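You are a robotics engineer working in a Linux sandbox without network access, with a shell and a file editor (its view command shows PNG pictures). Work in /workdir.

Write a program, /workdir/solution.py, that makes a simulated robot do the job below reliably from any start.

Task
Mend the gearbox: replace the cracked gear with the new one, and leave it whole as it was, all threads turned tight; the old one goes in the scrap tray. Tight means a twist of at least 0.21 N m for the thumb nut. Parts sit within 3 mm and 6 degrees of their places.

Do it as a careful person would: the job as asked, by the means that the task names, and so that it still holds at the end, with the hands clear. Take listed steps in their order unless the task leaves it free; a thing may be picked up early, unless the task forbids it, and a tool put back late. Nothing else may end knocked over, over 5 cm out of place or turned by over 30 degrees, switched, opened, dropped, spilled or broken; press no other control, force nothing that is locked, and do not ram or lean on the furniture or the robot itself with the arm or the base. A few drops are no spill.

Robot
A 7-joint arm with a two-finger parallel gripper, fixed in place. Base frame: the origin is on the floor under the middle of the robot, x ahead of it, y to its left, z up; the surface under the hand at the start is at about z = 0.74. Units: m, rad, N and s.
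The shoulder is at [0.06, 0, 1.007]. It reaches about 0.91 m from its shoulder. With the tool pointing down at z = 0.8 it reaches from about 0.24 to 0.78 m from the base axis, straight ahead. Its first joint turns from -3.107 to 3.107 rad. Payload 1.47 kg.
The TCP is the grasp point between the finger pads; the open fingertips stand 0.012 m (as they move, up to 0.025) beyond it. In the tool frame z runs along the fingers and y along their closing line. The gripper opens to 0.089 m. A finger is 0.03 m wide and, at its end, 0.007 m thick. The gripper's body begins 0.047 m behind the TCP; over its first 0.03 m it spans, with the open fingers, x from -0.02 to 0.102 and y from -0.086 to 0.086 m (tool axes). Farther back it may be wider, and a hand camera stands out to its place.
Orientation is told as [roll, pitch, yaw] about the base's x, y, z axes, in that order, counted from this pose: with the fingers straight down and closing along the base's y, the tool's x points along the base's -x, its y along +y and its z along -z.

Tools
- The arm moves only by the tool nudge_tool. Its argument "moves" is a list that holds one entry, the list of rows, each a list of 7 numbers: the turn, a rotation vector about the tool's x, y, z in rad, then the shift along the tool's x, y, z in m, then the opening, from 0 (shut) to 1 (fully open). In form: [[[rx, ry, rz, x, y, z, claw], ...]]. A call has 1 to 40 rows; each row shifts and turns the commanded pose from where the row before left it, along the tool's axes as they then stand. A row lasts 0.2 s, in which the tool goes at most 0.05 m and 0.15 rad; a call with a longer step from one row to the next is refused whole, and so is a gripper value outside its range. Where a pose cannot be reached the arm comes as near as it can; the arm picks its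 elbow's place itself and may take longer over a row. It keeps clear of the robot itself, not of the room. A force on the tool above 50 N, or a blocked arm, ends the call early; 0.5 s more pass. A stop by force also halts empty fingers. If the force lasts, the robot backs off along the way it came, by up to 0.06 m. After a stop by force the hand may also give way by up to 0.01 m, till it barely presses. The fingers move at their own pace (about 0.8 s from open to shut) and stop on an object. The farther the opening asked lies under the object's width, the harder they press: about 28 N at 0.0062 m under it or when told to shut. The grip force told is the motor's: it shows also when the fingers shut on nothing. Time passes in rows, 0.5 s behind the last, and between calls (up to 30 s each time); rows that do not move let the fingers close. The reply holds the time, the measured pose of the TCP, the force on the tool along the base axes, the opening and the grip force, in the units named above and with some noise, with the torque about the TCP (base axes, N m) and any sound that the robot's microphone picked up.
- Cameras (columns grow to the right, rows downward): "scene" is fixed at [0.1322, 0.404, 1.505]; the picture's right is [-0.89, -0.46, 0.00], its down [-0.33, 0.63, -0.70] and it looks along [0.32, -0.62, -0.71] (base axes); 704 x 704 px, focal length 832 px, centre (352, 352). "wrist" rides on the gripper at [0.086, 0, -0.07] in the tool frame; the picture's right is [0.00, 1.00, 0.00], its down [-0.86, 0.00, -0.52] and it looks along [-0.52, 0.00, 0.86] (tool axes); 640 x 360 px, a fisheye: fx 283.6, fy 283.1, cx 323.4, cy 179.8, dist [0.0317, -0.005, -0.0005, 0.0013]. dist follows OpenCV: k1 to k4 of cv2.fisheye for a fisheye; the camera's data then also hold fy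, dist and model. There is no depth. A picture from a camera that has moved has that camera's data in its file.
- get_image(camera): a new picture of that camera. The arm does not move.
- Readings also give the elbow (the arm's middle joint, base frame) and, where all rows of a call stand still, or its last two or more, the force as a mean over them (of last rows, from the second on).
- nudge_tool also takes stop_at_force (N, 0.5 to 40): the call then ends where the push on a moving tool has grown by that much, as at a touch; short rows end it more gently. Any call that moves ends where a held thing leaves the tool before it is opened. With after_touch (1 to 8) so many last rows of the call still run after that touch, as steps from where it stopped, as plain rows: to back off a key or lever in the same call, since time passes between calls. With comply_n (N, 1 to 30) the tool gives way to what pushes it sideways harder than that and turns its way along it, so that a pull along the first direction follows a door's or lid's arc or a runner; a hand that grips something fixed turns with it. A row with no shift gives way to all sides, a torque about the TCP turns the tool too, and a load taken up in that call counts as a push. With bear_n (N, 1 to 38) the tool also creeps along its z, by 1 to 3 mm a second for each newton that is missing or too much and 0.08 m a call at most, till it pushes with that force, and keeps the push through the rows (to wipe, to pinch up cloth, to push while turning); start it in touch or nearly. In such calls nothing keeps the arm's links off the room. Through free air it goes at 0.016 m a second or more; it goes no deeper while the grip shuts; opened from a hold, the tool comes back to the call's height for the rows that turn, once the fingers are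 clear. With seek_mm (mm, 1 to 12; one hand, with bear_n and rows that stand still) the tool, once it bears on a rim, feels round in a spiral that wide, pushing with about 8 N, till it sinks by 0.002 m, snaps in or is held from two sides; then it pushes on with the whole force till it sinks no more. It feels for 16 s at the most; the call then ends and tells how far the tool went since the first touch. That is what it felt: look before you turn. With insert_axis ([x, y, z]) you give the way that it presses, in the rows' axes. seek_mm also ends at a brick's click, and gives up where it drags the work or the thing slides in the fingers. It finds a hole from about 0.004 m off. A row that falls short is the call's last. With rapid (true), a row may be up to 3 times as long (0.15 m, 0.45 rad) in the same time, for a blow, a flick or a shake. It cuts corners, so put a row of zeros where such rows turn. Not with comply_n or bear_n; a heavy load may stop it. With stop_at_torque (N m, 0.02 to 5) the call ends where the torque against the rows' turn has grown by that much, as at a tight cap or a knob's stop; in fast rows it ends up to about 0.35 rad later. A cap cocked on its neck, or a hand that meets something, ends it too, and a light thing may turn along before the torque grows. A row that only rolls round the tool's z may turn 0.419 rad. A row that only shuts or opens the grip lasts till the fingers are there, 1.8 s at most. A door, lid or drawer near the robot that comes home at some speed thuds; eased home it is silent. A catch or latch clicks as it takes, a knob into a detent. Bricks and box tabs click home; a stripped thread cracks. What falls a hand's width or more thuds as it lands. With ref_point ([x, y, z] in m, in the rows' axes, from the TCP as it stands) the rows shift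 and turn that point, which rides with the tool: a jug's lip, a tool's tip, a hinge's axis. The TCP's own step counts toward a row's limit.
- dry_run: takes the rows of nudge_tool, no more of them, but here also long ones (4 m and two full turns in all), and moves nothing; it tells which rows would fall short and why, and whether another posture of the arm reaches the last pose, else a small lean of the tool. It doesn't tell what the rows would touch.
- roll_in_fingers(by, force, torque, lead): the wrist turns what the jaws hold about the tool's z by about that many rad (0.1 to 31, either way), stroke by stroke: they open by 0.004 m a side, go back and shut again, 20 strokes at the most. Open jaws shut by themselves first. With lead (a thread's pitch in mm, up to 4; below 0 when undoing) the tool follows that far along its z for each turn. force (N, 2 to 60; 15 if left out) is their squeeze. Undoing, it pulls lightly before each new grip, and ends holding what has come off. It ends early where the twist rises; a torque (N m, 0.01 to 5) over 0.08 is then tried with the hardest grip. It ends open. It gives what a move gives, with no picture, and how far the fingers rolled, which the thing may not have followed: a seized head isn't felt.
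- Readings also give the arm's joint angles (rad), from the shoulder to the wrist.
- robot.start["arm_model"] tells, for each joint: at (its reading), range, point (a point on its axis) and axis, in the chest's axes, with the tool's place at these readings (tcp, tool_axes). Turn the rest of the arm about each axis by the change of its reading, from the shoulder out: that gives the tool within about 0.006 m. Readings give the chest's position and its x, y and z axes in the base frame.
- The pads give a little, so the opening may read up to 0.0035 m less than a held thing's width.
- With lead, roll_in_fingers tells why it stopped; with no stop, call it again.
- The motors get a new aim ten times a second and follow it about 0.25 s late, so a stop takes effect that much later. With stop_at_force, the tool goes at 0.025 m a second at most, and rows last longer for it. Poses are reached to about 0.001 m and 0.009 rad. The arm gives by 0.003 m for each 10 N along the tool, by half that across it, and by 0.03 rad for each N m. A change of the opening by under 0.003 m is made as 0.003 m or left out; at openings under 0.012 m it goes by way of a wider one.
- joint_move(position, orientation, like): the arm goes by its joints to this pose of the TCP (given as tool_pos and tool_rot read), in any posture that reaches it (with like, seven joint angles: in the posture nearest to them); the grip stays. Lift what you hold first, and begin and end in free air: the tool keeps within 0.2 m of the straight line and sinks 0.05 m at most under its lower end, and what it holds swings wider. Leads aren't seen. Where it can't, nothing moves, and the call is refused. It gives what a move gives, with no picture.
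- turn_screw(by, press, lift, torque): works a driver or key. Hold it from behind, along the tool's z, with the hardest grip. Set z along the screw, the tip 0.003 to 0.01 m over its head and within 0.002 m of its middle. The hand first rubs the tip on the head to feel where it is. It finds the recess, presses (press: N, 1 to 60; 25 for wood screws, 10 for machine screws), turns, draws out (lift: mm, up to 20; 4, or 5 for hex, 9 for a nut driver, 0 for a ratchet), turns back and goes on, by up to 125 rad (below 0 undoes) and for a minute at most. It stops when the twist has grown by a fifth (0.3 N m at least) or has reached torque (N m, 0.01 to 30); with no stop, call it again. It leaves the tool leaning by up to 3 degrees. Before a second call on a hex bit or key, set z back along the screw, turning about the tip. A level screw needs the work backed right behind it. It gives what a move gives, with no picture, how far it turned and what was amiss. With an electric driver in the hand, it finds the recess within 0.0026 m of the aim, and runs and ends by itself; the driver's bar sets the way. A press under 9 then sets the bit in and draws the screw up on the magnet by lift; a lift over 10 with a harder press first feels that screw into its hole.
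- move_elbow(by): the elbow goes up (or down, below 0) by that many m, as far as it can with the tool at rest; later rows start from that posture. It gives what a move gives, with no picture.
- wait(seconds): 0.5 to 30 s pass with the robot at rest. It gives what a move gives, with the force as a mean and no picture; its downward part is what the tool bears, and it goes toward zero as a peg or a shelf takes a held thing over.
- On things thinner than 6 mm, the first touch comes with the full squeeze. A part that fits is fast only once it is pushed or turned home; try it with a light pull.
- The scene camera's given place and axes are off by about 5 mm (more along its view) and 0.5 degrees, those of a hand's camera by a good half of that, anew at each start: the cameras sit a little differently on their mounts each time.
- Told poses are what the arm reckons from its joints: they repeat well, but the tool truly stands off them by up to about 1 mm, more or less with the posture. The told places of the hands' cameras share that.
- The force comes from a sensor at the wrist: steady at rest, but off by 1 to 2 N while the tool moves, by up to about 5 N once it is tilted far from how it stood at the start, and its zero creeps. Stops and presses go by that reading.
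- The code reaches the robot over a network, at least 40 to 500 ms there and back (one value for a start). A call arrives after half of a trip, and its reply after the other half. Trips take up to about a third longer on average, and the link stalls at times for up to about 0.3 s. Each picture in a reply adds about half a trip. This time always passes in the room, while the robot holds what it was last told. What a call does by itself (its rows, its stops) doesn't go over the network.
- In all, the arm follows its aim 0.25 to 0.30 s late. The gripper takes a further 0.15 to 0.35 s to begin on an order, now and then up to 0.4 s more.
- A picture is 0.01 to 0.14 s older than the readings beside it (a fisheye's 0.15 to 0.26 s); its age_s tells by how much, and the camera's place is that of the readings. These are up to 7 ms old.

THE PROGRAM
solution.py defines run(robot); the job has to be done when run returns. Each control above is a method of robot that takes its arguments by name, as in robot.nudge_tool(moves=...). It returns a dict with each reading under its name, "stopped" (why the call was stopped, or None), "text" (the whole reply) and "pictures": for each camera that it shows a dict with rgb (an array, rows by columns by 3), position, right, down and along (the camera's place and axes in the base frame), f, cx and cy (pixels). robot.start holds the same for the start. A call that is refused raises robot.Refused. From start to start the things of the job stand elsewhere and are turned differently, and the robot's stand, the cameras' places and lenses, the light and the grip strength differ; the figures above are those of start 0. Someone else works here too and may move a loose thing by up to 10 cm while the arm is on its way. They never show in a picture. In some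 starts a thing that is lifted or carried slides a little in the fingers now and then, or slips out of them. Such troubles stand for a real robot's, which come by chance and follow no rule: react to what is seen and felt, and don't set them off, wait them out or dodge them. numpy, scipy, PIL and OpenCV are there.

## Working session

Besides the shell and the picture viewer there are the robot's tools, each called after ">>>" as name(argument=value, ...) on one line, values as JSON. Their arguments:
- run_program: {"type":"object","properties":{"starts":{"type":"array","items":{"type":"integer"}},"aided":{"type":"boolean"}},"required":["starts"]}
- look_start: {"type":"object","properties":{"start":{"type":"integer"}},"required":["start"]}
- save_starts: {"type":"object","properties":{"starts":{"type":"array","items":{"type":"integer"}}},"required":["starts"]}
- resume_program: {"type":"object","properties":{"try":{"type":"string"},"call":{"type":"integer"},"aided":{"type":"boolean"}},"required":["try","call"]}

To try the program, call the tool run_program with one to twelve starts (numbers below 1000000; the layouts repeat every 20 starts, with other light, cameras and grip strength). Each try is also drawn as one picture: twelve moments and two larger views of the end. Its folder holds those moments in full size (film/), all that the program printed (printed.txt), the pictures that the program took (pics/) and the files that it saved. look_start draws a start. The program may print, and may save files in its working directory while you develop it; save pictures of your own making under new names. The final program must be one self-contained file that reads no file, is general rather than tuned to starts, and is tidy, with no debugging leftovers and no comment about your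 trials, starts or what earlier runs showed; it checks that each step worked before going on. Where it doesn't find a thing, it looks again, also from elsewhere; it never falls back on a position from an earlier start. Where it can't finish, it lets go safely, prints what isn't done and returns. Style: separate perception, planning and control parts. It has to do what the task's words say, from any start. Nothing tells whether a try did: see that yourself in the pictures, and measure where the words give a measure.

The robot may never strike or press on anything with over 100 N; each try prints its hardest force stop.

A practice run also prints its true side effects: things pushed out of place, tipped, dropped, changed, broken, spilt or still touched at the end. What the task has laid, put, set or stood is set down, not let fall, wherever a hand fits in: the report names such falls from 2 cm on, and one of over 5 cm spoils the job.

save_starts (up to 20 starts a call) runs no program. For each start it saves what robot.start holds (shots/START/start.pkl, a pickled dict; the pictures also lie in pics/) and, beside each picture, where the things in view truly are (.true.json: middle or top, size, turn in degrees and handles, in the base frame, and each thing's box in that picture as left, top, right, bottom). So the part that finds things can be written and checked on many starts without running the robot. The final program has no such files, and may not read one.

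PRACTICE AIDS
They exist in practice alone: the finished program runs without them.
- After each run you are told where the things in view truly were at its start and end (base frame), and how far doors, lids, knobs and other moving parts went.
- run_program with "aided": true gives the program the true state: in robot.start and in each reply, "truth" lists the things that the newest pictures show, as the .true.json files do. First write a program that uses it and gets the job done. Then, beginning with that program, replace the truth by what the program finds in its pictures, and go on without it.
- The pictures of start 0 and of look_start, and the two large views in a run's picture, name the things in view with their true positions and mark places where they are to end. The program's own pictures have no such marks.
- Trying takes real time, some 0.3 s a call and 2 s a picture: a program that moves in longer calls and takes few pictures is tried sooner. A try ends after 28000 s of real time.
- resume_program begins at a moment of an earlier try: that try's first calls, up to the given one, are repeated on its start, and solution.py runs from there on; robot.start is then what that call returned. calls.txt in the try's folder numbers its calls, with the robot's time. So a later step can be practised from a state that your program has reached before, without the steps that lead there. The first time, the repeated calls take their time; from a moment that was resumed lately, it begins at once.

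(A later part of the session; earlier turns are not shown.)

```bash
cd /workdir && cat src/a_head.py && sed -n 1,330p src/e_job.py
```

```text
"""Mend the gearbox: swap its cracked gear for the new one and close it up again.

The file has five parts: the things of the job, perception, planning, control and the job itself.
Lengths are in metres and angles in radians; places are in the base frame unless said otherwise.
"""
from contextlib import suppress
from dataclasses import dataclass, field
from itertools import combinations, islice, product
from typing import Callable

import cv2
import numpy as np
from scipy import ndimage, optimize
from scipy.spatial import ConvexHull
from scipy.spatial.transform import Rotation

# ======================================================================================
# The things of the job
# ======================================================================================

X, Y, Z = np.eye(3)

NOMINAL_TABLE = 0.74        # the true height is felt before the work begins
STUD_STATION = 0.092        # the studs, along the box from its middle
SHAFT_PITCH = 0.042
STUD_TOP = 0.082            # heights over the table
SHAFT_TOP = 0.068
PLATE_TOP = 0.016
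PLATE_HALF = (0.112, 0.036)
THREAD_PITCH = 0.00125
TEETH = 22
WHEEL_TOP = 0.008           # a gear's big wheel, over the gear's foot
BORE = 0.0043               # radius of the holes in gears, nuts and cover
COVER_HALF = (0.106, 0.019)
COVER_HOLES = (-STUD_STATION, -SHAFT_PITCH, 0.0, SHAFT_PITCH, STUD_STATION)
TRAY_HALF = (0.065, 0.055)
TRAY_FLOOR = 0.004

FULL_OPENING = 0.089
FINGERTIP = 0.0245          # beyond the TCP, with the fingers half open or less
FINGER_HALF = 0.015         # half a finger's width


@dataclass(frozen=True)
class Kind:
    """What is known of a sort of thing before it is seen."""
    shape: str
    hue: tuple              # middle and half width, in degrees
    radius: float
    height: float
    width: float = 0.0      # between the fingers
    depth: float = 0.0      # how far the fingertips go below its top
    seat: float = 0.0       # its foot over the table, when it sits in the gearbox
    discs: tuple = ()       # a round thing's body: radius, from and to height; the widest first

    @property
    def middle(self):
        """The height of the middle of its widest part."""
        return sum(self.discs[0][1:]) / 2 if self.discs else self.height / 2

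    @property
    def post(self):
        """The top of the shaft or studs that it goes on, over the table."""
        return SHAFT_TOP if self.shape == "gear" else STUD_TOP

    @property
    def grip_height(self):
        """The TCP over the thing's foot while it is held."""
        return self.height - self.depth + FINGERTIP


def gear_kind(hue, height, depth, seat, pinion=True):
    discs = [(0.028, 0.0, WHEEL_TOP), (0.009, WHEEL_TOP, height)] + [(0.015, WHEEL_TOP, 0.02)] * pinion
    return Kind("gear", hue, 0.030, height, 0.0175, depth, seat, tuple(discs))


GREEN = gear_kind((137, 20), 0.024, 0.012, 0.037, pinion=False)
BLUE = gear_kind((226, 15), 0.034, 0.012, 0.027)
CRACKED = gear_kind((24, 4), 0.044, 0.016, 0.017)
NEW = gear_kind((12, 3), 0.044, 0.016, 0.017)
NUT = Kind("nut", (41, 12), 0.0148, 0.017, 0.029, 0.013, 0.070, ((0.0146, 0.006, 0.017), (0.0085, 0.0, 0.006)))
COVER = Kind("cover", (205, 30), COVER_HALF[1], 0.008, 0.038, 0.007, 0.062)
TRAY = Kind("tray", (-1, 3), TRAY_HALF[1], 0.030)


def turn_about(axis, angle):
    return Rotation.from_rotvec(np.multiply.outer(angle, axis)).as_matrix()


def wrap(angle, period=2 * np.pi):
    return (angle + period / 2) % period - period / 2


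def flat_distance(a, b):
    return float(np.hypot(a[0] - b[0], a[1] - b[1]))


@dataclass(frozen=True)
class Pose:
    """A frame. A thing's frame stands in the middle of its foot, with z up through it."""
    pos: np.ndarray
    axes: np.ndarray = field(default_factory=lambda: np.eye(3))

    @classmethod
    def upright(cls, pos, yaw=0.0):
        return cls(np.array(pos, float), turn_about(Z, yaw))

    @property
    def yaw(self):
        return float(np.arctan2(self.axes[1, 0], self.axes[0, 0]))

    @property
    def tilt(self):
        return float(np.arccos(np.clip(self.axes[2, 2], -1, 1)))

    def place(self, points):
        return self.pos + np.asarray(points, float) @ self.axes.T

    def local(self, points):
        return (np.asarray(points, float) - self.pos) @ self.axes

    def compose(self, inner):
        return Pose(self.place(inner.pos), self.axes @ inner.axes)

    def relative(self, other):
        return Pose(self.local(other.pos), self.axes.T @ other.axes)


@dataclass(eq=False)
class Part:
    """One loose thing, where it was last known to be, and its station along the box."""
    name: str
    kind: Kind
    station: float = 0.0
    pose: Pose = None
    mounted: bool = False
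    astray: bool = False    # it may have fallen or been knocked, and has to be found anew
    drags: int = 0          # how often it has been drawn along since it was last lifted


class Trouble(Exception):
    """A step did not work."""


class Slipped(Trouble):
    """The thing in the hand has left it."""


class Refusal(Trouble):
    """The robot would not make a move, and stands where it stood."""


MISHAPS = (Trouble, ValueError, IndexError, cv2.error)      # the last three: a picture that makes no sense



# ======================================================================================
# The job
# ======================================================================================

TIGHT = 0.33                # N m, with a margin over what is asked
TRIES = 8


class Scout:
    """Moves the hand camera about to find things, and keeps the kit up to date."""

    def __init__(self, eyes, hand, kit):
        self.eyes, self.hand, self.arm, self.kit = eyes, hand, hand.arm, kit

    def three_wrists(self):
        """Wrist angles that show a thing from all round, the nearest first."""
        return np.array([2.0, 0.0, -2.0]) * (1 if self.arm.wrist > 0 else -1)

    def overview(self, place, wrist):
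        """A picture from high up, with the place near its middle."""
        yaw = yaw_for(place, wrist)
        self.hand.soar(place[:2] + 0.06 * hand_axes(yaw)[:2, 0], yaw)
        return self.eyes.wrist()

    def close_views(self, place):
        """Slanting pictures of a place from three sides."""
        views = []
        self.arm.set_opening(FULL_OPENING)
        for wrist in self.three_wrists():
            yaw = yaw_for(place, wrist)
            stand = within_reach(place[:2] + 0.08 * hand_axes(yaw)[:2, 0], *REACH)
            self.hand.hover(stand, yaw, max(self.hand.safe_height(stand, stand) - self.hand.travel_height, 0.03))
            views.append(self.eyes.wrist())
        return views

    # ------------------------------------------------------------ the survey

    def survey(self):
        """Find the gearbox, the loose things and the bare parts of the table."""
        kit = self.kit
        box, views = self.find_box()
        box = self.calibrate_on_nuts(box, views)
        views = [view.remounted(self.eyes.mount) for view in views]
        for part in (kit.new, kit.tray):
            found = [pose for view in views for pose in find_all(view, part.kind, kit.table, box.pos, 0.42)]
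            part.pose = found[0] if found else self.search(part, box.pos)
        kit.layout = Layout(box, TableMap(views, box), kit.parts)
        for part in kit.parts:
            if part.mounted:
                kit.layout.mount(part)
        for part in (kit.cover, *kit.nuts, kit.green, kit.blue):
            kit.layout.reserve_spot(part)

    def find_box(self):
        """The gearbox's rough frame, and pictures of the table round it from three sides."""
        for view in self.first_looks():
            guess = find_gearbox(view, self.kit.table)
            if guess is None:
                continue
            views = [self.overview(guess.pos, wrist) for wrist in self.three_wrists()]
            boxes = [box for box in (find_gearbox(view, self.kit.table) for view in views)
                     if box is not None and flat_distance(box.pos, guess.pos) < 0.05]
            if boxes:
                return Pose(np.mean([box.pos for box in boxes], 0), boxes[0].axes), views
        raise Trouble("the gearbox is nowhere to be seen")

    def first_looks(self):
        yield self.eyes.scene()
        yield self.eyes.wrist()
        for way in (0.0, 0.7, -0.7):
            yield self.overview(0.5 * turn_about(Z, way)[:, 0], 2.0)

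    def calibrate_on_nuts(self, box, views):
        """Look at both nuts from all round and touch one; this fixes the box and the camera."""
        studs = box.place([[nut.station, 0, 0] for nut in self.kit.nuts])[:, :2]
        views = list(views)
        for stud, over in ((1, 0.085), (0, 0.05)):
            place = [*studs[stud], self.kit.table + NUT.seat + NUT.height + over]
            for wrist in self.three_wrists():
                self.arm.move(place, yaw_for(place, wrist))
                views.append(self.eyes.wrist())
        studs = self.solve_mount(views, studs, (0.016, 0.004))
        self.feel_height(studs[0])
        studs = self.solve_mount(views, studs, (0.008, 0.002))
        way = studs[1] - studs[0]
        return Pose.upright([*studs.mean(0), self.kit.table], np.arctan2(way[1], way[0]))

    def solve_mount(self, views, studs, slacks):
        """Correct the hand camera's mount by the pictures of the nuts. Gives the studs' places."""
        foot = self.kit.table + NUT.seat
        for slack in slacks:
            sightings = []
            for view in (view.remounted(self.eyes.mount) for view in views):
                for number, stud in enumerate(studs):
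                    nut = measure(view, NUT, Pose.upright([*stud, foot]), slack)
                    if nut is not None:
                        sightings.append((view.picture, number, view.camera.project(nut.place(NUT.height * Z))))
            if min(sum(s[1] == number for s in sightings) for number in (0, 1)) < 3:
                raise Trouble("the nuts do not show well enough")
            self.eyes.mount, studs, error = calibrate(sightings, studs, foot + NUT.height)
        if error > 1.0:
            raise Trouble("the pictures of the nuts do not agree")
        return studs

    def feel_height(self, stud):
        """Touch a nut's top with the shut fingers; the table lies a known way under it."""
        arm = self.arm
        touch = self.kit.table + NUT.seat + NUT.height + FINGERTIP
        arm.set_opening(0.0)
        arm.move([*stud, touch + 0.018])
        for force, step in ((4.0, 0.002), (2.5, 0.001)):
            if not arm.feel_down(arm.height - 0.034, -np.inf, force, step):
                raise Trouble("the fingers found no nut to touch")
            felt = arm.height
            arm.slide(0.004)
        self.kit.table += felt - touch
        self.hand.rise()

    # ------------------------------------------------------------ things that stand on the table

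    def spot(self, view, part, near, reach):
        """The part's pose on the table if this picture shows it, leaving out its twin."""
        twins = [p for p in self.kit.parts if p is not part and p.kind is part.kind]
        for pose in find_all(view, part.kind, self.kit.table, near, reach):
            if all(flat_distance(pose.pos, twin.pose.pos) > 0.015 for twin in twins):
                last = pose.yaw if part.pose is None else part.pose.yaw
                return Pose.upright(pose.pos, last + wrap(pose.yaw - last, np.pi))
        return None

    def places_round(self, near):
        """Places to look at from above when a thing is not where it was, each with a wrist angle."""
        for shift, wrist in (((0, 0), -1.6), ((0, 0), 1.6), ((0, 0.2), -1.6), ((0, -0.2), 1.6), ((-0.1, 0), 0.0)):
            yield near[:2] + turn_about(Z, bearing(near))[:2, :2] @ shift, wrist

    def search(self, part, near):
        """Look for a part from above and from several sides."""
        for place, wrist in self.places_round(near):
            pose = self.spot(self.overview(place, wrist), part, near, 0.45)
            if pose is not None:
                return pose
        raise Trouble(f"the {part.name} is nowhere to be seen")

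    def sight(self, part, within=0.006):
        """Bring the part's pose up to date. True if it still stands where it was thought to."""
        view, before = self.eyes.wrist(), part.pose
        found = measure(view, part.kind, before, 0.005) or self.spot(view, part, before.pos, 0.16)
        part.pose = found or self.search(part, before.pos)
        return (found is not None and flat_distance(found.pos, before.pos) < within
                and abs(wrap(found.yaw - before.yaw)) < 16 * within)

    # ------------------------------------------------------------ things that may lie anyhow

    def spot_fallen(self, views, part, near, reach):
        """The pose of a part that may lie any way up if these pictures show it, leaving out its look-alikes."""
        layout = self.kit.layout
        if part.kind is COVER:
            return next(filter(None, (self.spot(view, part, near, reach) for view in views)), None)
        views = [view.remounted(self.eyes.mount) for view in views]
        for other in self.kit.look_alikes(part):
            for view, piece in product(views, other.pose.place(rims_of(other.kind))):
                view.hide(piece)
        around = Surroundings(layout.table, self.kit.tray.pose, layout.obstacles(part),
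                              lambda pos: layout.could_be_at(part, pos))
        return find_fallen(views, part.kind, near, reach, around)

    def search_fallen(self, part, near):
        for place, _ in self.places_round(near):
            views = [self.overview(place, wrist) for wrist in self.three_wrists()]
            pose = self.spot_fallen(views, part, place, 0.3)
            if pose is not None:
                return pose
        raise Trouble(f"the {part.name} is nowhere to be seen")

    def locate(self, part):
        """Find a part that may be anywhere and any way up, also back on its shaft or studs."""
        layout = self.kit.layout
        for _ in range(4):
            near, seat = part.pose.pos, layout.seat(part)
            views = self.close_views(near)
            rise = rise_over_seat(views, part.kind, seat) if flat_distance(near, seat.pos) < 0.06 else None
            if rise is not None:
                layout.mount(part, rise)
                return
            part.pose = self.spot_fallen(views, part, near, 0.13) or self.search_fallen(part, near)
            part.mounted = False
            if flat_distance(part.pose.pos, near) < 0.035:
                self.refresh_round(part, views)
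                return
        raise Trouble(f"the {part.name} could not be pinned down")

    def refresh_round(self, part, views):
        """Measure the loose things next to a fallen part anew, as it may have shifted them."""
        for other in self.kit.parts:
            if other is not part and not other.mounted and distance_to(other.kind, other.pose, part.pose.pos) < 0.08:
                found = [pose for pose in (measure(view, other.kind, other.pose) for view in views) if pose]
                if found:
                    other.pose = Pose.upright(np.median([p.pos for p in found], 0), np.median([p.yaw for p in found]))

    # ------------------------------------------------------------ checks

    def check_hold(self):
        """Measure where the carried part sits between the fingers; trouble if it has slid."""
        hand = self.hand
        shift = shift_in_hand(self.eyes.wrist(), hand.part.kind, hand.in_hand) or 0.0
        if abs(shift) > 0.002:
            raise Slipped(f"the {hand.part.name} has slid in the fingers")

    def shows_home(self, part):
        """Whether one picture shows a part fully down in its place."""
        rise = rise_over_seat([self.eyes.wrist()], part.kind, self.kit.layout.seat(part))
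        return rise is not None and rise < HOME_SLACK[part.kind.shape]

    def check_home(self, part):
        """Make sure that a part which has been let go is fully down in its place."""
        self.kit.layout.mount(part)
        if not self.shows_home(part):
            self.locate(part)
        if not self.kit.is_home(part):
            raise Trouble(f"the {part.name} is not down in its place")

    def check_scrapped(self, gear):
        tray = self.kit.tray
        self.hand.open_for(gear)
        self.hand.hover(tray.pose.pos, self.kit.layout.grip_stance(gear, tray.pose, self.arm.wrist).yaw, 0.07)
        self.sight(tray)
        seen = measure(self.eyes.wrist(), gear.kind, Pose.upright([*gear.pose.pos[:2], self.kit.table + TRAY_FLOOR]))
        if seen is None:
            self.locate(gear)
        else:
            gear.pose = seen
        if not self.kit.is_in_tray(gear):
            raise Trouble(f"the {gear.name} is not in the tray")


class Job:
    """The steps of the repair, each tried till it has been seen or felt to work."""

    def __init__(self, robot):
        self.kit = Kit()
        self.arm = Arm(robot)
        self.hand = Hand(self.arm, self.kit)
        self.scout = Scout(Eyes(robot, self.arm), self.hand, self.kit)

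    @property
    def layout(self):
        return self.kit.layout

    def steps(self):
        """The whole job: what each step is called, its method, and the parts it is given."""
        kit = self.kit
        yield "survey the table", self.scout.survey, ()
        for part in (*kit.nuts, kit.cover, kit.green, kit.blue):
            yield f"take off the {part.name}", self.lay_aside, (part,)
        yield "put the cracked gear in the tray", self.scrap, (kit.cracked,)
        for gear in (kit.new, kit.blue, kit.green):
            yield f"fit the {gear.name}", self.fit_gear, (gear,)
        yield "fit the cover", self.fit_cover, (kit.cover,)
        for nut in kit.nuts:
            yield f"screw on the {nut.name}", self.fit_nut, (nut,)
        yield "see that the cracked gear is still in the tray", self.scrap, (kit.cracked,)

    def run(self):
        steps = list(self.steps())
        while steps and (self.attempt(*steps[0]) or self.can_wait(steps)):
            steps.pop(0)
        print("Not done: " + "; ".join(name for name, _, _ in steps) if steps else "The gearbox is mended.")

    @staticmethod
    def can_wait(steps):
        """Whether the first of some steps has got its part off the box, and a later one sees to it again."""
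        first, *later = [parts for _, _, parts in steps]
        return first in later and not first[0].mounted

    def attempt(self, name, method, parts):
        tries = TRIES
        while tries > 0:
            try:
                for part in parts:
                    self.retrieve(part)
                method(*parts)
                return True
            except MISHAPS as trouble:
                print(f"Trouble at '{name}': {trouble}")
                tries -= 0.4 if isinstance(trouble, Slipped) else 1
                for part in filter(None, (*parts, self.hand.part)):
                    part.astray = True
                self.hand.recover()
        return False

    # ------------------------------------------------------------ loose parts

    def retrieve(self, part):
        """If a part has gone astray, find it, and stand it on the table unless it rests well."""
        for _ in range(8):
            if not part.astray:
                return
            self.scout.locate(part)
            part.astray = not self.kit.is_settled(part)
            if part.astray:
                self.work_free(part)
        raise Trouble(f"the {part.name} cannot be set upright")

    def work_free(self, part):
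        """Make room round a fallen part if it needs that, or else move it to a bare spot."""
        kit, hand = self.kit, self.hand
        stances = self.layout.ways_to_seize(part, part.pose)
        shift = self.layout.way_out(part, stances[0]) if stances else None
        if part is not kit.cracked and kit.is_in_tray(part) and kit.is_in_tray(kit.cracked):
            self.retrieve(kit.cracked)
            self.pick_up(kit.cracked, self.arm.wrist)
            hand.park()
        elif shift is not None:
            hand.drag(part, shift)
        else:
            hand.seize(part, stances)
            hand.park()

    def pick_up(self, part, wrist):
        """Take a part from the table; follow it if it has been moved, and free it if it is hemmed in."""
        hand = self.hand
        for _ in range(8):
            stance = self.layout.grip_stance(part, part.pose, wrist)
            hand.open_for(part)
            hand.hover(stance.pos, stance.yaw)
            if not self.scout.sight(part):
                continue
            shift = self.layout.way_out(part, stance)
            if shift is not None:
```

>>> run_program(starts=[110,111,112,113,114,115,116,117,118,119])

```text
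start 110: the program ran to its end; ended at 1241 s after 607 calls; force stops 0; side effects: none; picture: runs/039_start110/film.png
truly, at the start (base frame, m): new gear middle [0.515, -0.297, 0.762], turned -71.0 degrees; blue gear middle [0.478, -0.01, 0.784], turned -90.0 degrees; green gear middle [0.478, -0.052, 0.789], turned -90.0 degrees; acrylic cover middle [0.478, -0.01, 0.806], turned -90.0 degrees; thumb nut middle [0.478, 0.082, 0.818], turned -90.0 degrees; thumb nut middle [0.478, -0.102, 0.818], turned -90.0 degrees; cracked gear middle [0.478, 0.032, 0.779], turned -90.0 degrees; scrap tray top [0.511, 0.174, 0.744], turned 147.0 degrees; gearbox leaflet middle [0.728, 0.028, 0.873], turned -85.0 degrees; scrap tray middle [0.511, 0.174, 0.755], turned 147.0 degrees
truly, at the end (base frame, m): new gear middle [0.478, 0.032, 0.779], turned -20.0 degrees; blue gear middle [0.478, -0.01, 0.784], turned 135.0 degrees; green gear middle [0.478, -0.052, 0.789], turned -56.0 degrees; acrylic cover middle [0.478, -0.01, 0.806], turned -90.0 degrees; thumb nut middle [0.478, 0.082, 0.818], turned -153.0 degrees; thumb nut middle [0.478, -0.102, 0.818], turned -49.0 degrees; cracked gear middle [0.51, 0.173, 0.766], turned -74.0 degrees; scrap tray top [0.511, 0.174, 0.744], turned 147.0 degrees; scrap tray middle [0.511, 0.174, 0.755], turned 147.0 degrees; gearbox leaflet middle [0.728, 0.028, 0.873], turned -85.0 degrees
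Trouble at 'fit the cover': it slipped out of the fingers
Trouble at 'fit the cover': it slipped out of the fingers
Trouble at 'screw on the nut at the new gear': it slipped out of the fingers
Trouble at 'screw on the nut at the new gear': it slipped out of the fingers
Trouble at 'screw on the nut at the new gear': the arm did not get to [0.358 0.071 0.862]: out of reach
The gearbox is mended.

start 111: the program ran to its end; ended at 862 s after 486 calls; force stops 1, the hardest at 50 N; side effects: none; picture: runs/039_start111/film.png
truly, at the start (base frame, m): new gear middle [0.632, 0.167, 0.762], turned 59.0 degrees; blue gear middle [0.486, 0.26, 0.784], turned -45.0 degrees; green gear middle [0.516, 0.231, 0.789], turned -45.0 degrees; acrylic cover middle [0.486, 0.26, 0.806], turned -45.0 degrees; thumb nut middle [0.421, 0.325, 0.818], turned -45.0 degrees; thumb nut middle [0.552, 0.195, 0.818], turned -45.0 degrees; cracked gear middle [0.457, 0.29, 0.779], turned -45.0 degrees; scrap tray top [0.338, 0.479, 0.744], turned -45.0 degrees; scrap tray middle [0.338, 0.479, 0.755], turned -45.0 degrees
truly, at the end (base frame, m): new gear middle [0.457, 0.29, 0.779], turned 74.0 degrees; blue gear middle [0.486, 0.261, 0.784], turned -54.0 degrees; green gear middle [0.516, 0.231, 0.789], turned -23.0 degrees; acrylic cover middle [0.487, 0.26, 0.806], turned -45.0 degrees; thumb nut middle [0.421, 0.325, 0.818], turned 59.0 degrees; thumb nut middle [0.552, 0.195, 0.818], turned -20.0 degrees; cracked gear middle [0.324, 0.491, 0.766], turned -15.0 degrees; scrap tray top [0.322, 0.492, 0.744], turned -42.0 degrees; scrap tray middle [0.322, 0.492, 0.755], turned -42.0 degrees; gearbox leaflet middle [0.661, 0.537, 0.873], turned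 -40.0 degrees
Trouble at 'take off the nut at the new gear': it slipped out of the fingers
Trouble at 'fit the green gear': the green gear has slid in the fingers
The gearbox is mended.

start 112: the program ran to its end; ended at 713 s after 389 calls; force stops 0; side effects: none; picture: runs/039_start112/film.png
truly, at the start (base frame, m): new gear middle [0.46, -0.262, 0.762], turned 134.0 degrees; blue gear middle [0.478, -0.11, 0.784], turned -90.0 degrees; green gear middle [0.478, -0.152, 0.789], turned -90.0 degrees; acrylic cover middle [0.478, -0.11, 0.806], turned -90.0 degrees; thumb nut middle [0.478, -0.018, 0.818], turned -90.0 degrees; thumb nut middle [0.478, -0.202, 0.818], turned -90.0 degrees; cracked gear middle [0.478, -0.068, 0.779], turned -90.0 degrees; scrap tray top [0.528, 0.15, 0.744], turned -90.0 degrees
truly, at the end (base frame, m): new gear middle [0.478, -0.068, 0.779], turned 145.0 degrees; blue gear middle [0.478, -0.111, 0.784], turned -90.0 degrees; green gear middle [0.478, -0.152, 0.789], turned -90.0 degrees; acrylic cover middle [0.478, -0.11, 0.806], turned -90.0 degrees; thumb nut middle [0.478, -0.018, 0.818], turned -72.0 degrees; thumb nut middle [0.478, -0.202, 0.818], turned -43.0 degrees; cracked gear middle [0.531, 0.148, 0.766], turned -60.0 degrees; scrap tray top [0.528, 0.15, 0.744], turned -90.0 degrees; scrap tray middle [0.528, 0.15, 0.755], turned -90.0 degrees; gearbox leaflet middle [0.784, -0.199, 0.873], turned -99.0 degrees
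The gearbox is mended.

start 113: the program ran to its end; ended at 760 s after 406 calls; force stops 0; side effects: none; picture: runs/039_start113/film.png
truly, at the start (base frame, m): new gear middle [0.403, -0.328, 0.762], turned -104.0 degrees; blue gear middle [0.478, -0.16, 0.784], turned -90.0 degrees; green gear middle [0.478, -0.202, 0.789], turned -90.0 degrees; acrylic cover middle [0.478, -0.16, 0.806], turned -90.0 degrees; thumb nut middle [0.478, -0.068, 0.818], turned -90.0 degrees; thumb nut middle [0.478, -0.252, 0.818], turned -90.0 degrees; cracked gear middle [0.478, -0.118, 0.779], turned -90.0 degrees; scrap tray top [0.528, 0.1, 0.744], turned -90.0 degrees; gearbox leaflet middle [0.76, -0.168, 0.873], turned -83.0 degrees
truly, at the end (base frame, m): new gear middle [0.478, -0.118, 0.779], turned -57.0 degrees; blue gear middle [0.478, -0.16, 0.784], turned 105.0 degrees; green gear middle [0.478, -0.202, 0.789], turned -73.0 degrees; acrylic cover middle [0.478, -0.16, 0.806], turned -90.0 degrees; thumb nut middle [0.478, -0.068, 0.818], turned -63.0 degrees; thumb nut middle [0.478, -0.252, 0.818], turned -67.0 degrees; cracked gear middle [0.529, 0.099, 0.766], turned -75.0 degrees; scrap tray top [0.528, 0.1, 0.744], turned -90.0 degrees; scrap tray middle [0.528, 0.1, 0.755], turned -90.0 degrees; gearbox leaflet middle [0.76, -0.168, 0.873], turned -83.0 degrees
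The gearbox is mended.

start 114: the program ran to its end; ended at 749 s after 402 calls; force stops 0; side effects: none; picture: runs/039_start114/film.png
truly, at the start (base frame, m): new gear middle [0.592, 0.319, 0.762], turned -23.0 degrees; blue gear middle [0.451, 0.366, 0.784], turned -45.0 degrees; green gear middle [0.481, 0.337, 0.789], turned -45.0 degrees; acrylic cover middle [0.451, 0.366, 0.806], turned -45.0 degrees; thumb nut middle [0.386, 0.431, 0.818], turned -45.0 degrees; thumb nut middle [0.516, 0.301, 0.818], turned -45.0 degrees; cracked gear middle [0.422, 0.396, 0.779], turned -45.0 degrees; scrap tray top [0.303, 0.586, 0.744], turned -45.0 degrees; scrap tray middle [0.303, 0.586, 0.755], turned -45.0 degrees
truly, at the end (base frame, m): new gear middle [0.421, 0.396, 0.779], turned -22.0 degrees; blue gear middle [0.451, 0.367, 0.784], turned -39.0 degrees; green gear middle [0.481, 0.337, 0.789], turned -30.0 degrees; acrylic cover middle [0.451, 0.366, 0.806], turned -45.0 degrees; thumb nut middle [0.386, 0.431, 0.818], turned 7.0 degrees; thumb nut middle [0.516, 0.301, 0.818], turned 51.0 degrees; cracked gear middle [0.313, 0.58, 0.766], turned -30.0 degrees; scrap tray top [0.303, 0.586, 0.744], turned -45.0 degrees; scrap tray middle [0.303, 0.586, 0.755], turned -45.0 degrees
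The gearbox is mended.

start 115: the program ran to its end; ended at 806 s after 452 calls; force stops 0; side effects: none; picture: runs/039_start115/film.png
truly, at the start (base frame, m): new gear middle [0.454, -0.233, 0.762], turned -74.0 degrees; blue gear middle [0.478, -0.01, 0.784], turned -90.0 degrees; green gear middle [0.478, -0.052, 0.789], turned -90.0 degrees; acrylic cover middle [0.478, -0.01, 0.806], turned -90.0 degrees; thumb nut middle [0.478, 0.082, 0.818], turned -90.0 degrees; thumb nut middle [0.478, -0.102, 0.818], turned -90.0 degrees; cracked gear middle [0.478, 0.032, 0.779], turned -90.0 degrees; scrap tray top [0.528, 0.25, 0.744], turned -90.0 degrees; scrap tray middle [0.528, 0.25, 0.755], turned -90.0 degrees
truly, at the end (base frame, m): new gear middle [0.478, 0.032, 0.779], turned -45.0 degrees; blue gear middle [0.478, -0.01, 0.784], turned -95.0 degrees; green gear middle [0.478, -0.052, 0.789], turned -90.0 degrees; acrylic cover middle [0.478, -0.011, 0.806], turned -90.0 degrees; thumb nut middle [0.478, 0.082, 0.818], turned -69.0 degrees; thumb nut middle [0.478, -0.102, 0.818], turned -48.0 degrees; cracked gear middle [0.532, 0.249, 0.766], turned -60.0 degrees; scrap tray top [0.528, 0.25, 0.744], turned -90.0 degrees; scrap tray middle [0.528, 0.25, 0.755], turned -90.0 degrees
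Trouble at 'take off the cover': it slipped out of the fingers
Trouble at 'put the cracked gear in the tray': it slipped out of the fingers
The gearbox is mended.

start 116: the program ran to its end; ended at 787 s after 408 calls; force stops 0; side effects: none; picture: runs/039_start116/film.png
truly, at the start (base frame, m): new gear middle [0.513, 0.318, 0.762], turned 118.0 degrees; blue gear middle [0.38, 0.366, 0.784], turned -45.0 degrees; green gear middle [0.41, 0.337, 0.789], turned -45.0 degrees; acrylic cover middle [0.38, 0.366, 0.806], turned -45.0 degrees; thumb nut middle [0.315, 0.431, 0.818], turned -45.0 degrees; thumb nut middle [0.445, 0.301, 0.818], turned -45.0 degrees; cracked gear middle [0.351, 0.396, 0.779], turned -45.0 degrees; scrap tray top [0.222, 0.447, 0.744], turned -133.0 degrees; scrap tray middle [0.222, 0.447, 0.755], turned -133.0 degrees
truly, at the end (base frame, m): new gear middle [0.351, 0.396, 0.779], turned 102.0 degrees; blue gear middle [0.38, 0.366, 0.784], turned -36.0 degrees; green gear middle [0.41, 0.337, 0.789], turned -31.0 degrees; acrylic cover middle [0.381, 0.367, 0.806], turned -45.0 degrees; thumb nut middle [0.315, 0.431, 0.818], turned 19.0 degrees; thumb nut middle [0.445, 0.301, 0.818], turned -11.0 degrees; cracked gear middle [0.225, 0.447, 0.766], turned -30.0 degrees; scrap tray top [0.222, 0.447, 0.744], turned -133.0 degrees; scrap tray middle [0.222, 0.447, 0.755], turned -133.0 degrees; gearbox leaflet middle [0.643, 0.549, 0.873], turned -54.0 degrees
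The gearbox is mended.

start 117: the program ran to its end; ended at 869 s after 397 calls; force stops 0; side effects: none; picture: runs/039_start117/film.png
truly, at the start (base frame, m): new gear middle [0.438, -0.312, 0.762], turned -163.0 degrees; blue gear middle [0.478, -0.06, 0.784], turned -90.0 degrees; green gear middle [0.478, -0.102, 0.789], turned -90.0 degrees; acrylic cover middle [0.478, -0.06, 0.806], turned -90.0 degrees; thumb nut middle [0.478, 0.032, 0.818], turned -90.0 degrees; thumb nut middle [0.478, -0.152, 0.818], turned -90.0 degrees; cracked gear middle [0.478, -0.018, 0.779], turned -90.0 degrees; scrap tray top [0.528, 0.2, 0.744], turned -90.0 degrees
truly, at the end (base frame, m): new gear middle [0.478, -0.018, 0.779], turned -129.0 degrees; blue gear middle [0.478, -0.06, 0.784], turned -90.0 degrees; green gear middle [0.478, -0.102, 0.789], turned -89.0 degrees; acrylic cover middle [0.478, -0.061, 0.806], turned -90.0 degrees; thumb nut middle [0.478, 0.032, 0.818], turned -76.0 degrees; thumb nut middle [0.478, -0.152, 0.818], turned -48.0 degrees; cracked gear middle [0.529, 0.198, 0.766], turned -60.0 degrees; scrap tray top [0.528, 0.2, 0.744], turned -90.0 degrees; scrap tray middle [0.528, 0.2, 0.755], turned -90.0 degrees; gearbox leaflet middle [0.724, -0.068, 0.873], turned -90.0 degrees
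The gearbox is mended.

start 118: the program ran to its end; ended at 1108 s after 472 calls; force stops 0; side effects: none; picture: runs/039_start118/film.png
truly, at the start (base frame, m): new gear middle [0.5, 0.233, 0.762], turned -108.0 degrees; blue gear middle [0.557, 0.331, 0.784], turned -45.0 degrees; green gear middle [0.587, 0.301, 0.789], turned -45.0 degrees; acrylic cover middle [0.557, 0.331, 0.806], turned -45.0 degrees; thumb nut middle [0.492, 0.396, 0.818], turned -45.0 degrees; thumb nut middle [0.622, 0.266, 0.818], turned -45.0 degrees; cracked gear middle [0.528, 0.36, 0.779], turned -45.0 degrees; scrap tray top [0.409, 0.55, 0.744], turned -45.0 degrees; scrap tray middle [0.409, 0.55, 0.755], turned -45.0 degrees; gearbox leaflet middle [0.682, 0.607, 0.873], turned -45.0 degrees
truly, at the end (base frame, m): new gear middle [0.528, 0.361, 0.779], turned -93.0 degrees; blue gear middle [0.557, 0.331, 0.784], turned -52.0 degrees; green gear middle [0.587, 0.301, 0.789], turned 136.0 degrees; acrylic cover middle [0.557, 0.33, 0.806], turned -45.0 degrees; thumb nut middle [0.492, 0.396, 0.818], turned -45.0 degrees; thumb nut middle [0.622, 0.266, 0.818], turned -18.0 degrees; cracked gear middle [0.409, 0.55, 0.766], turned -30.0 degrees; scrap tray top [0.409, 0.55, 0.744], turned -45.0 degrees; scrap tray middle [0.409, 0.55, 0.755], turned -45.0 degrees; gearbox leaflet middle [0.682, 0.607, 0.873], turned -45.0 degrees
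Trouble at 'screw on the nut at the green gear': it slipped out of the fingers
Trouble at 'screw on the nut at the green gear': it slipped out of the fingers
The gearbox is mended.

start 119: the program ran to its end; ended at 912 s after 508 calls; force stops 0; side effects: none; picture: runs/039_start119/film.png
truly, at the start (base frame, m): new gear middle [0.553, -0.316, 0.762], turned 141.0 degrees; blue gear middle [0.478, -0.11, 0.784], turned -90.0 degrees; green gear middle [0.478, -0.152, 0.789], turned -90.0 degrees; acrylic cover middle [0.478, -0.11, 0.806], turned -90.0 degrees; thumb nut middle [0.478, -0.018, 0.818], turned -90.0 degrees; thumb nut middle [0.478, -0.202, 0.818], turned -90.0 degrees; cracked gear middle [0.478, -0.068, 0.779], turned -90.0 degrees; scrap tray top [0.522, 0.07, 0.744], turned 157.0 degrees
truly, at the end (base frame, m): new gear middle [0.478, -0.069, 0.779], turned 170.0 degrees; blue gear middle [0.478, -0.11, 0.784], turned -91.0 degrees; green gear middle [0.478, -0.152, 0.789], turned -90.0 degrees; acrylic cover middle [0.478, -0.111, 0.806], turned -90.0 degrees; thumb nut middle [0.478, -0.018, 0.818], turned 111.0 degrees; thumb nut middle [0.478, -0.202, 0.818], turned -53.0 degrees; cracked gear middle [0.521, 0.069, 0.766], turned -75.0 degrees; scrap tray top [0.522, 0.07, 0.744], turned 157.0 degrees; scrap tray middle [0.522, 0.07, 0.755], turned 157.0 degrees; gearbox leaflet middle [0.779, -0.124, 0.873], turned -94.0 degrees
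Trouble at 'fit the blue gear': it slipped out of the fingers
Trouble at 'fit the green gear': the green gear has slid in the fingers
Trouble at 'screw on the nut at the new gear': it slipped out of the fingers
The gearbox is mended.
```

```bash
cd /workdir && ls runs/039_start111 && head -c 1500 runs/039_start111/calls.txt && echo ... && grep -n -i "stop\|force" runs/039_start111/calls.txt | cut -c1-260 | head -60
```

```text
calls.txt
film
film.png
pics
printed.txt
solution.py
1 0.1 s get_image
2 1.4 s nudge_tool
3 3.1 s joint_move
4 3.2 s get_image
5 6.1 s joint_move
6 6.2 s get_image
7 9.1 s joint_move
8 9.2 s get_image
9 11.8 s nudge_tool
10 11.9 s get_image
11 13.5 s nudge_tool
12 14.9 s nudge_tool
13 14.9 s get_image
14 16.6 s nudge_tool
15 18.0 s nudge_tool
16 18.0 s get_image
17 20.5 s nudge_tool
18 20.5 s get_image
19 22.2 s nudge_tool
20 23.4 s nudge_tool
21 23.4 s get_image
22 25.0 s nudge_tool
23 26.2 s nudge_tool
24 26.3 s get_image
25 29.2 s nudge_tool
26 30.4 s nudge_tool
27 33.5 s nudge_tool
28 34.6 s nudge_tool
29 35.6 s nudge_tool
30 37.4 s nudge_tool
31 38.7 s nudge_tool
32 39.7 s nudge_tool
33 40.7 s nudge_tool
34 44.7 s nudge_tool
35 45.7 s nudge_tool
36 46.9 s nudge_tool
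37 48.1 s nudge_tool
38 48.9 s nudge_tool
39 50.6 s nudge_tool
40 52.0 s nudge_tool
41 55.0 s nudge_tool
42 58.2 s nudge_tool
43 59.4 s nudge_tool
44 63.2 s nudge_tool
45 64.0 s nudge_tool
46 65.4 s nudge_tool
47 68.8 s nudge_tool
48 70.0 s nudge_tool
49 73.8 s nudge_tool
50 74.5 s nudge_tool
51 76.5 s nudge_tool
52 80.0 s nudge_tool
53 81.1 s nudge_tool
54 84.9 s nudge_tool
55 85.7 s nudge_tool
56 87.6 s nudge_tool
57 91.0 s nudge_tool
58 92.4 s nudge_tool
59 96.2 s nudge_tool
60 97.0 s nudge_tool
61 98.9 s nudge_tool
62 102.3 s nudge_tool
63 103.7 s nudge_tool
64 104.5 s nudge_tool
65 105.7 s nudge_tool
66 109.5 s nudge_tool
67 110.3 s nudge_tool
68 111.1 s nudge_tool
69 113.0 s nudge_tool
70 116.4 s nudge_tool
71 117.8 s nudge_tool
72 118.5 s nudge_tool
73 1...
```

View /workdir/runs/039_start111/film.png

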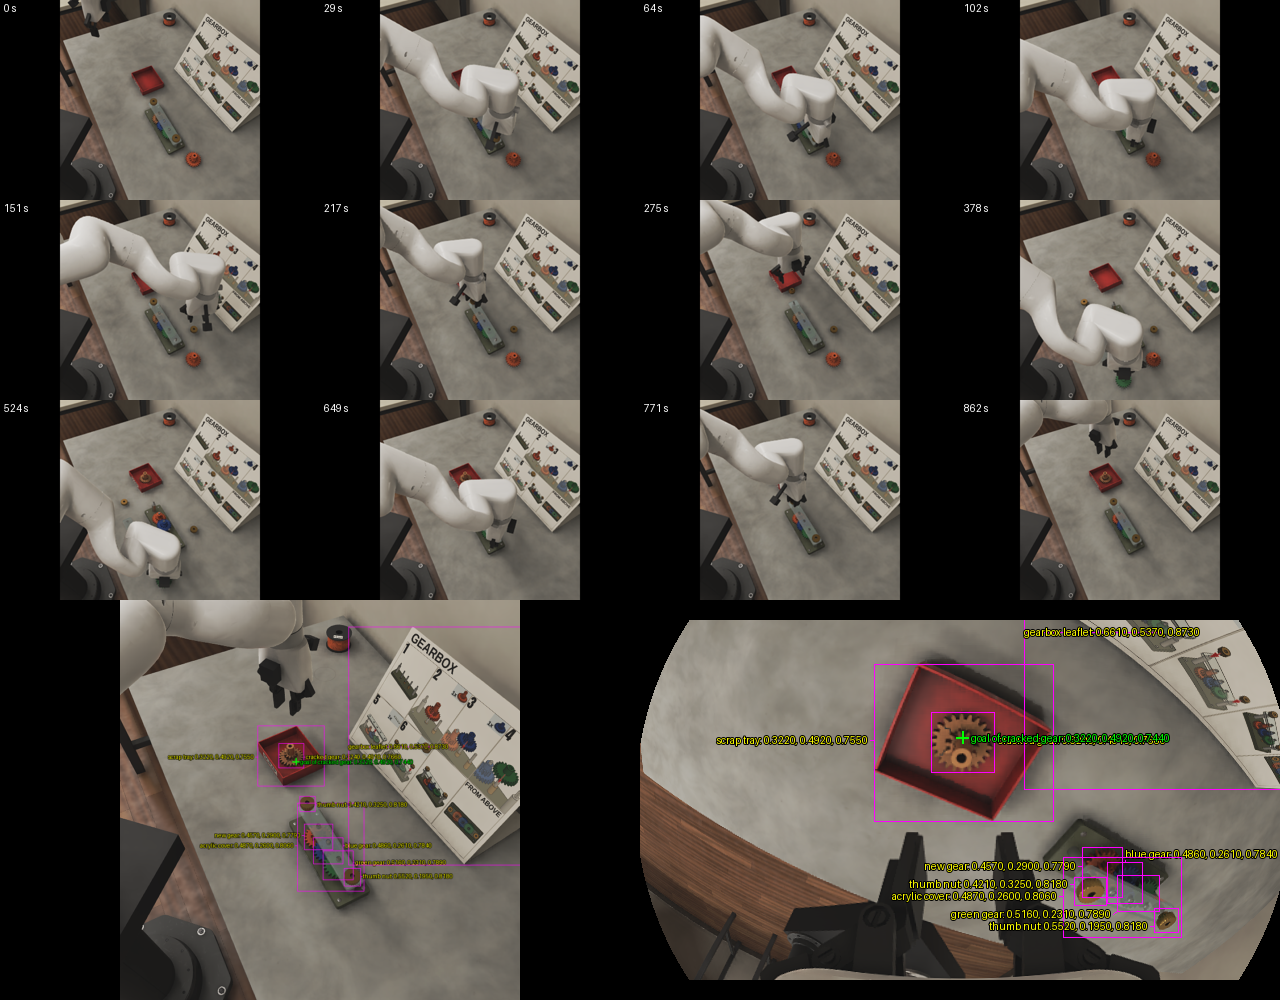

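```bash
cd /workdir && sed -n 330,520p src/e_job.py
```

```text
            if shift is not None:
                hand.drag(part, shift)
                continue
            hand.come_over(part)
            if self.scout.sight(part):
                hand.aim_at(part)
                hand.close_on(part)
                hand.carry(part)
                return
        raise Trouble(f"the {part.name} could not be pinned down")

    def dismount(self, part):
        if part.kind is NUT:
            self.unscrew(part)
        else:
            self.hand.take_off(part)

    def lay_aside(self, part):
        """Take a part off the box, if it is on it, and stand it on the table."""
        if part.mounted:
            self.dismount(part)
            self.hand.park()
            if not part.astray:
                self.scout.sight(part)
            self.retrieve(part)

    def scrap(self, gear):
        if gear.mounted:
            self.dismount(gear)
        elif not self.kit.is_in_tray(gear):
            self.pick_up(gear, self.arm.wrist)
        if self.hand.part is gear:
            self.lay_in_tray(gear)
        self.scout.check_scrapped(gear)

    def lay_in_tray(self, gear):
        hand, tray = self.hand, self.kit.tray
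        for _ in range(5):
            yaw = self.layout.grip_stance(gear, tray.pose, self.arm.wrist).yaw
            hand.hover(tray.pose.pos - 0.04 * hand_axes(yaw)[:, 0], yaw, 0.03)
            if not self.scout.sight(tray, 0.02):
                continue
            hand.hover(tray.pose.pos, yaw)
            if hand.set_down(self.kit.table + TRAY_FLOOR + hand.drop) < 0.015:
                hand.let_go()
                return
        raise Trouble("the tray could not be pinned down")

    # ------------------------------------------------------------ putting together

    def offer(self, part, yaw):
        """Hold the carried part exactly over its shaft or studs. Gives the TCP's height when home."""
        arm, hand, seat = self.arm, self.hand, self.layout.seat(part)
        hand.hover(seat.pos, yaw)
        if part.kind is not COVER:
            self.scout.check_hold()
        arm.move([*seat.pos[:2], self.kit.table + part.kind.post + 0.006 + hand.in_hand.pos[2]])
        arm.align(seat.pos, hand.in_hand.pos, yaw if part.kind is COVER else None, 0.0005)
        return seat.pos[2] + hand.in_hand.pos[2]

    def fit_gear(self, gear):
        self.lay_aside(gear)
        self.pick_up(gear, self.arm.wrist)
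        self.lower_gear(gear, self.offer(gear, self.layout.box_yaw(gear, self.arm.wrist)))
        self.hand.let_go()
        self.scout.check_home(gear)

    def lower_gear(self, gear, home):
        """Feel a gear onto its shaft, and turn it a little whenever its teeth land on others."""
        arm = self.arm
        for _ in range(10):
            arm.feel_down(home - 0.004, home + 0.002)
            rise = arm.height - home
            if rise < 0.002 or rise < 0.009 and self.scout.shows_home(gear):
                return
            if rise > SHAFT_TOP - gear.kind.seat - 0.004:
                self.scout.check_hold()
                arm.feel_for_hole()
            else:
                arm.slide(0.003)
                arm.roll(0.3 * 2 * np.pi / TEETH)
        raise Trouble(f"the {gear.name} does not go home")

    def fit_cover(self, cover):
        arm, hand, seat = self.arm, self.hand, self.layout.seat(cover)
        self.lay_aside(cover)
        self.pick_up(cover, arm.wrist)
        yaw = seat.yaw + np.pi * (hand.in_hand.axes[0, 0] > 0)
        home = self.offer(cover, yaw)
        for along in (0, 0.0012, -0.0012, 0.0024, -0.0024):
            arm.align(seat.place(along * X), hand.in_hand.pos, yaw)
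            arm.feel_down(home - 0.004, home + 0.002)
            rise = arm.height - home
            if rise < 0.009:
                break
            arm.slide(0.003)
        else:
            raise Trouble("the cover does not go over the studs")
        hand.let_go()
        self.layout.mount(cover)
        if rise > 0.002:
            self.scout.check_home(cover)

    # ------------------------------------------------------------ the threads

    def comes_away(self, unloaded):
        """Pull lightly on the gripped nut. If the thread still holds it, ease off again."""
        self.arm.slide(0.0025, rest=3)
        if self.arm.lift_force < unloaded - 3.0:
            self.arm.slide(-0.0025)
            return False
        return not self.arm.slide(0.008, 0.002, stop_at_force=8)

    def face_nut(self, nut, wrist):
        """Hover over a stud with the wrist wound up. Gives the force reading in free air."""
        stud = self.layout.seat(nut).pos
        self.hand.hover(stud, yaw_for(stud, wrist))
        self.arm.roll(wrist - self.arm.wrist, rest=2)
        return self.arm.lift_force

    def rewind(self, nut, wrist):
        """Open round the nut and turn the hand back for the next stroke."""
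        arm = self.arm
        self.hand.open_for(nut)
        arm.roll(wrist - arm.wrist, sink=arm.height - nut.pose.pos[2] - NUT.grip_height, rest=2)
        arm.align(nut.pose.pos, FINGERTIP / 2 * Z)

    def stroke(self, nut, wrist, **options):
        """Turn the gripped nut till the wrist is at an angle. Gives the reason if it was stopped."""
        arm, before = self.arm, self.arm.wrist
        lead = THREAD_PITCH / (2 * np.pi)
        stopped = arm.roll(wrist - before, sink=(wrist - before) * lead, **options)
        self.layout.mount(nut, np.clip(self.layout.rise_of(nut) - (arm.wrist - before) * lead, 0.0, 0.0085))
        return stopped

    def unscrew(self, nut):
        self.hand.open_for(nut)
        unloaded = self.face_nut(nut, WRIST_LIMIT)
        self.hand.come_over(nut)
        for number in range(12):
            self.hand.close_on(nut)
            if number == 0:     # a tight nut is broken loose slowly
                self.stroke(nut, self.arm.wrist - 0.45, pace=0.04)
            self.stroke(nut, -WRIST_LIMIT)
            if self.layout.rise_of(nut) > 0.005 and self.comes_away(unloaded):
                self.hand.carry(nut)
                return
            self.rewind(nut, WRIST_LIMIT)
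        raise Trouble(f"the {nut.name} does not come off")

    def start_thread(self, nut):
        """Set the nut on its stud and turn it till the thread holds it."""
        arm = self.arm
        self.lay_aside(nut)
        self.pick_up(nut, -WRIST_LIMIT)
        for _ in range(3):
            unloaded = self.face_nut(nut, -WRIST_LIMIT)
            home = self.offer(nut, arm.yaw)
            arm.feel_down(home + 0.003, home + 0.009)
            if arm.height > home + 0.0105:
                arm.feel_for_hole()
            arm.roll(WRIST_LIMIT - arm.wrist, pace=0.3, bear_n=4, stop_at_torque=0.15)
            rise = min(arm.height - home, 0.007)
            if not self.comes_away(unloaded):
                self.hand.part = None
                self.layout.mount(nut, rise)
                return
        raise Trouble(f"the thread of the {nut.name} does not catch")

    def fit_nut(self, nut):
        arm, hand = self.arm, self.hand
        if nut.mounted and self.layout.rise_of(nut) < 0.006:
            hand.open_for(nut)
            self.face_nut(nut, -WRIST_LIMIT)
            hand.come_over(nut)
        else:
            self.start_thread(nut)
        for _ in range(12):
            self.rewind(nut, -WRIST_LIMIT)
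            arm.grip(NUT.width)
            pace = 0.4 if self.layout.rise_of(nut) > 0.0025 else 0.16
            if self.stroke(nut, WRIST_LIMIT, pace=pace, stop_at_torque=0.12):
                break
        self.layout.mount(nut)
        self.rewind(nut, -0.5)
        if not any(arm.tighten(TIGHT) for _ in range(4)):
            raise Trouble(f"the {nut.name} does not get tight")
        hand.let_go()
        self.scout.check_home(nut)
```

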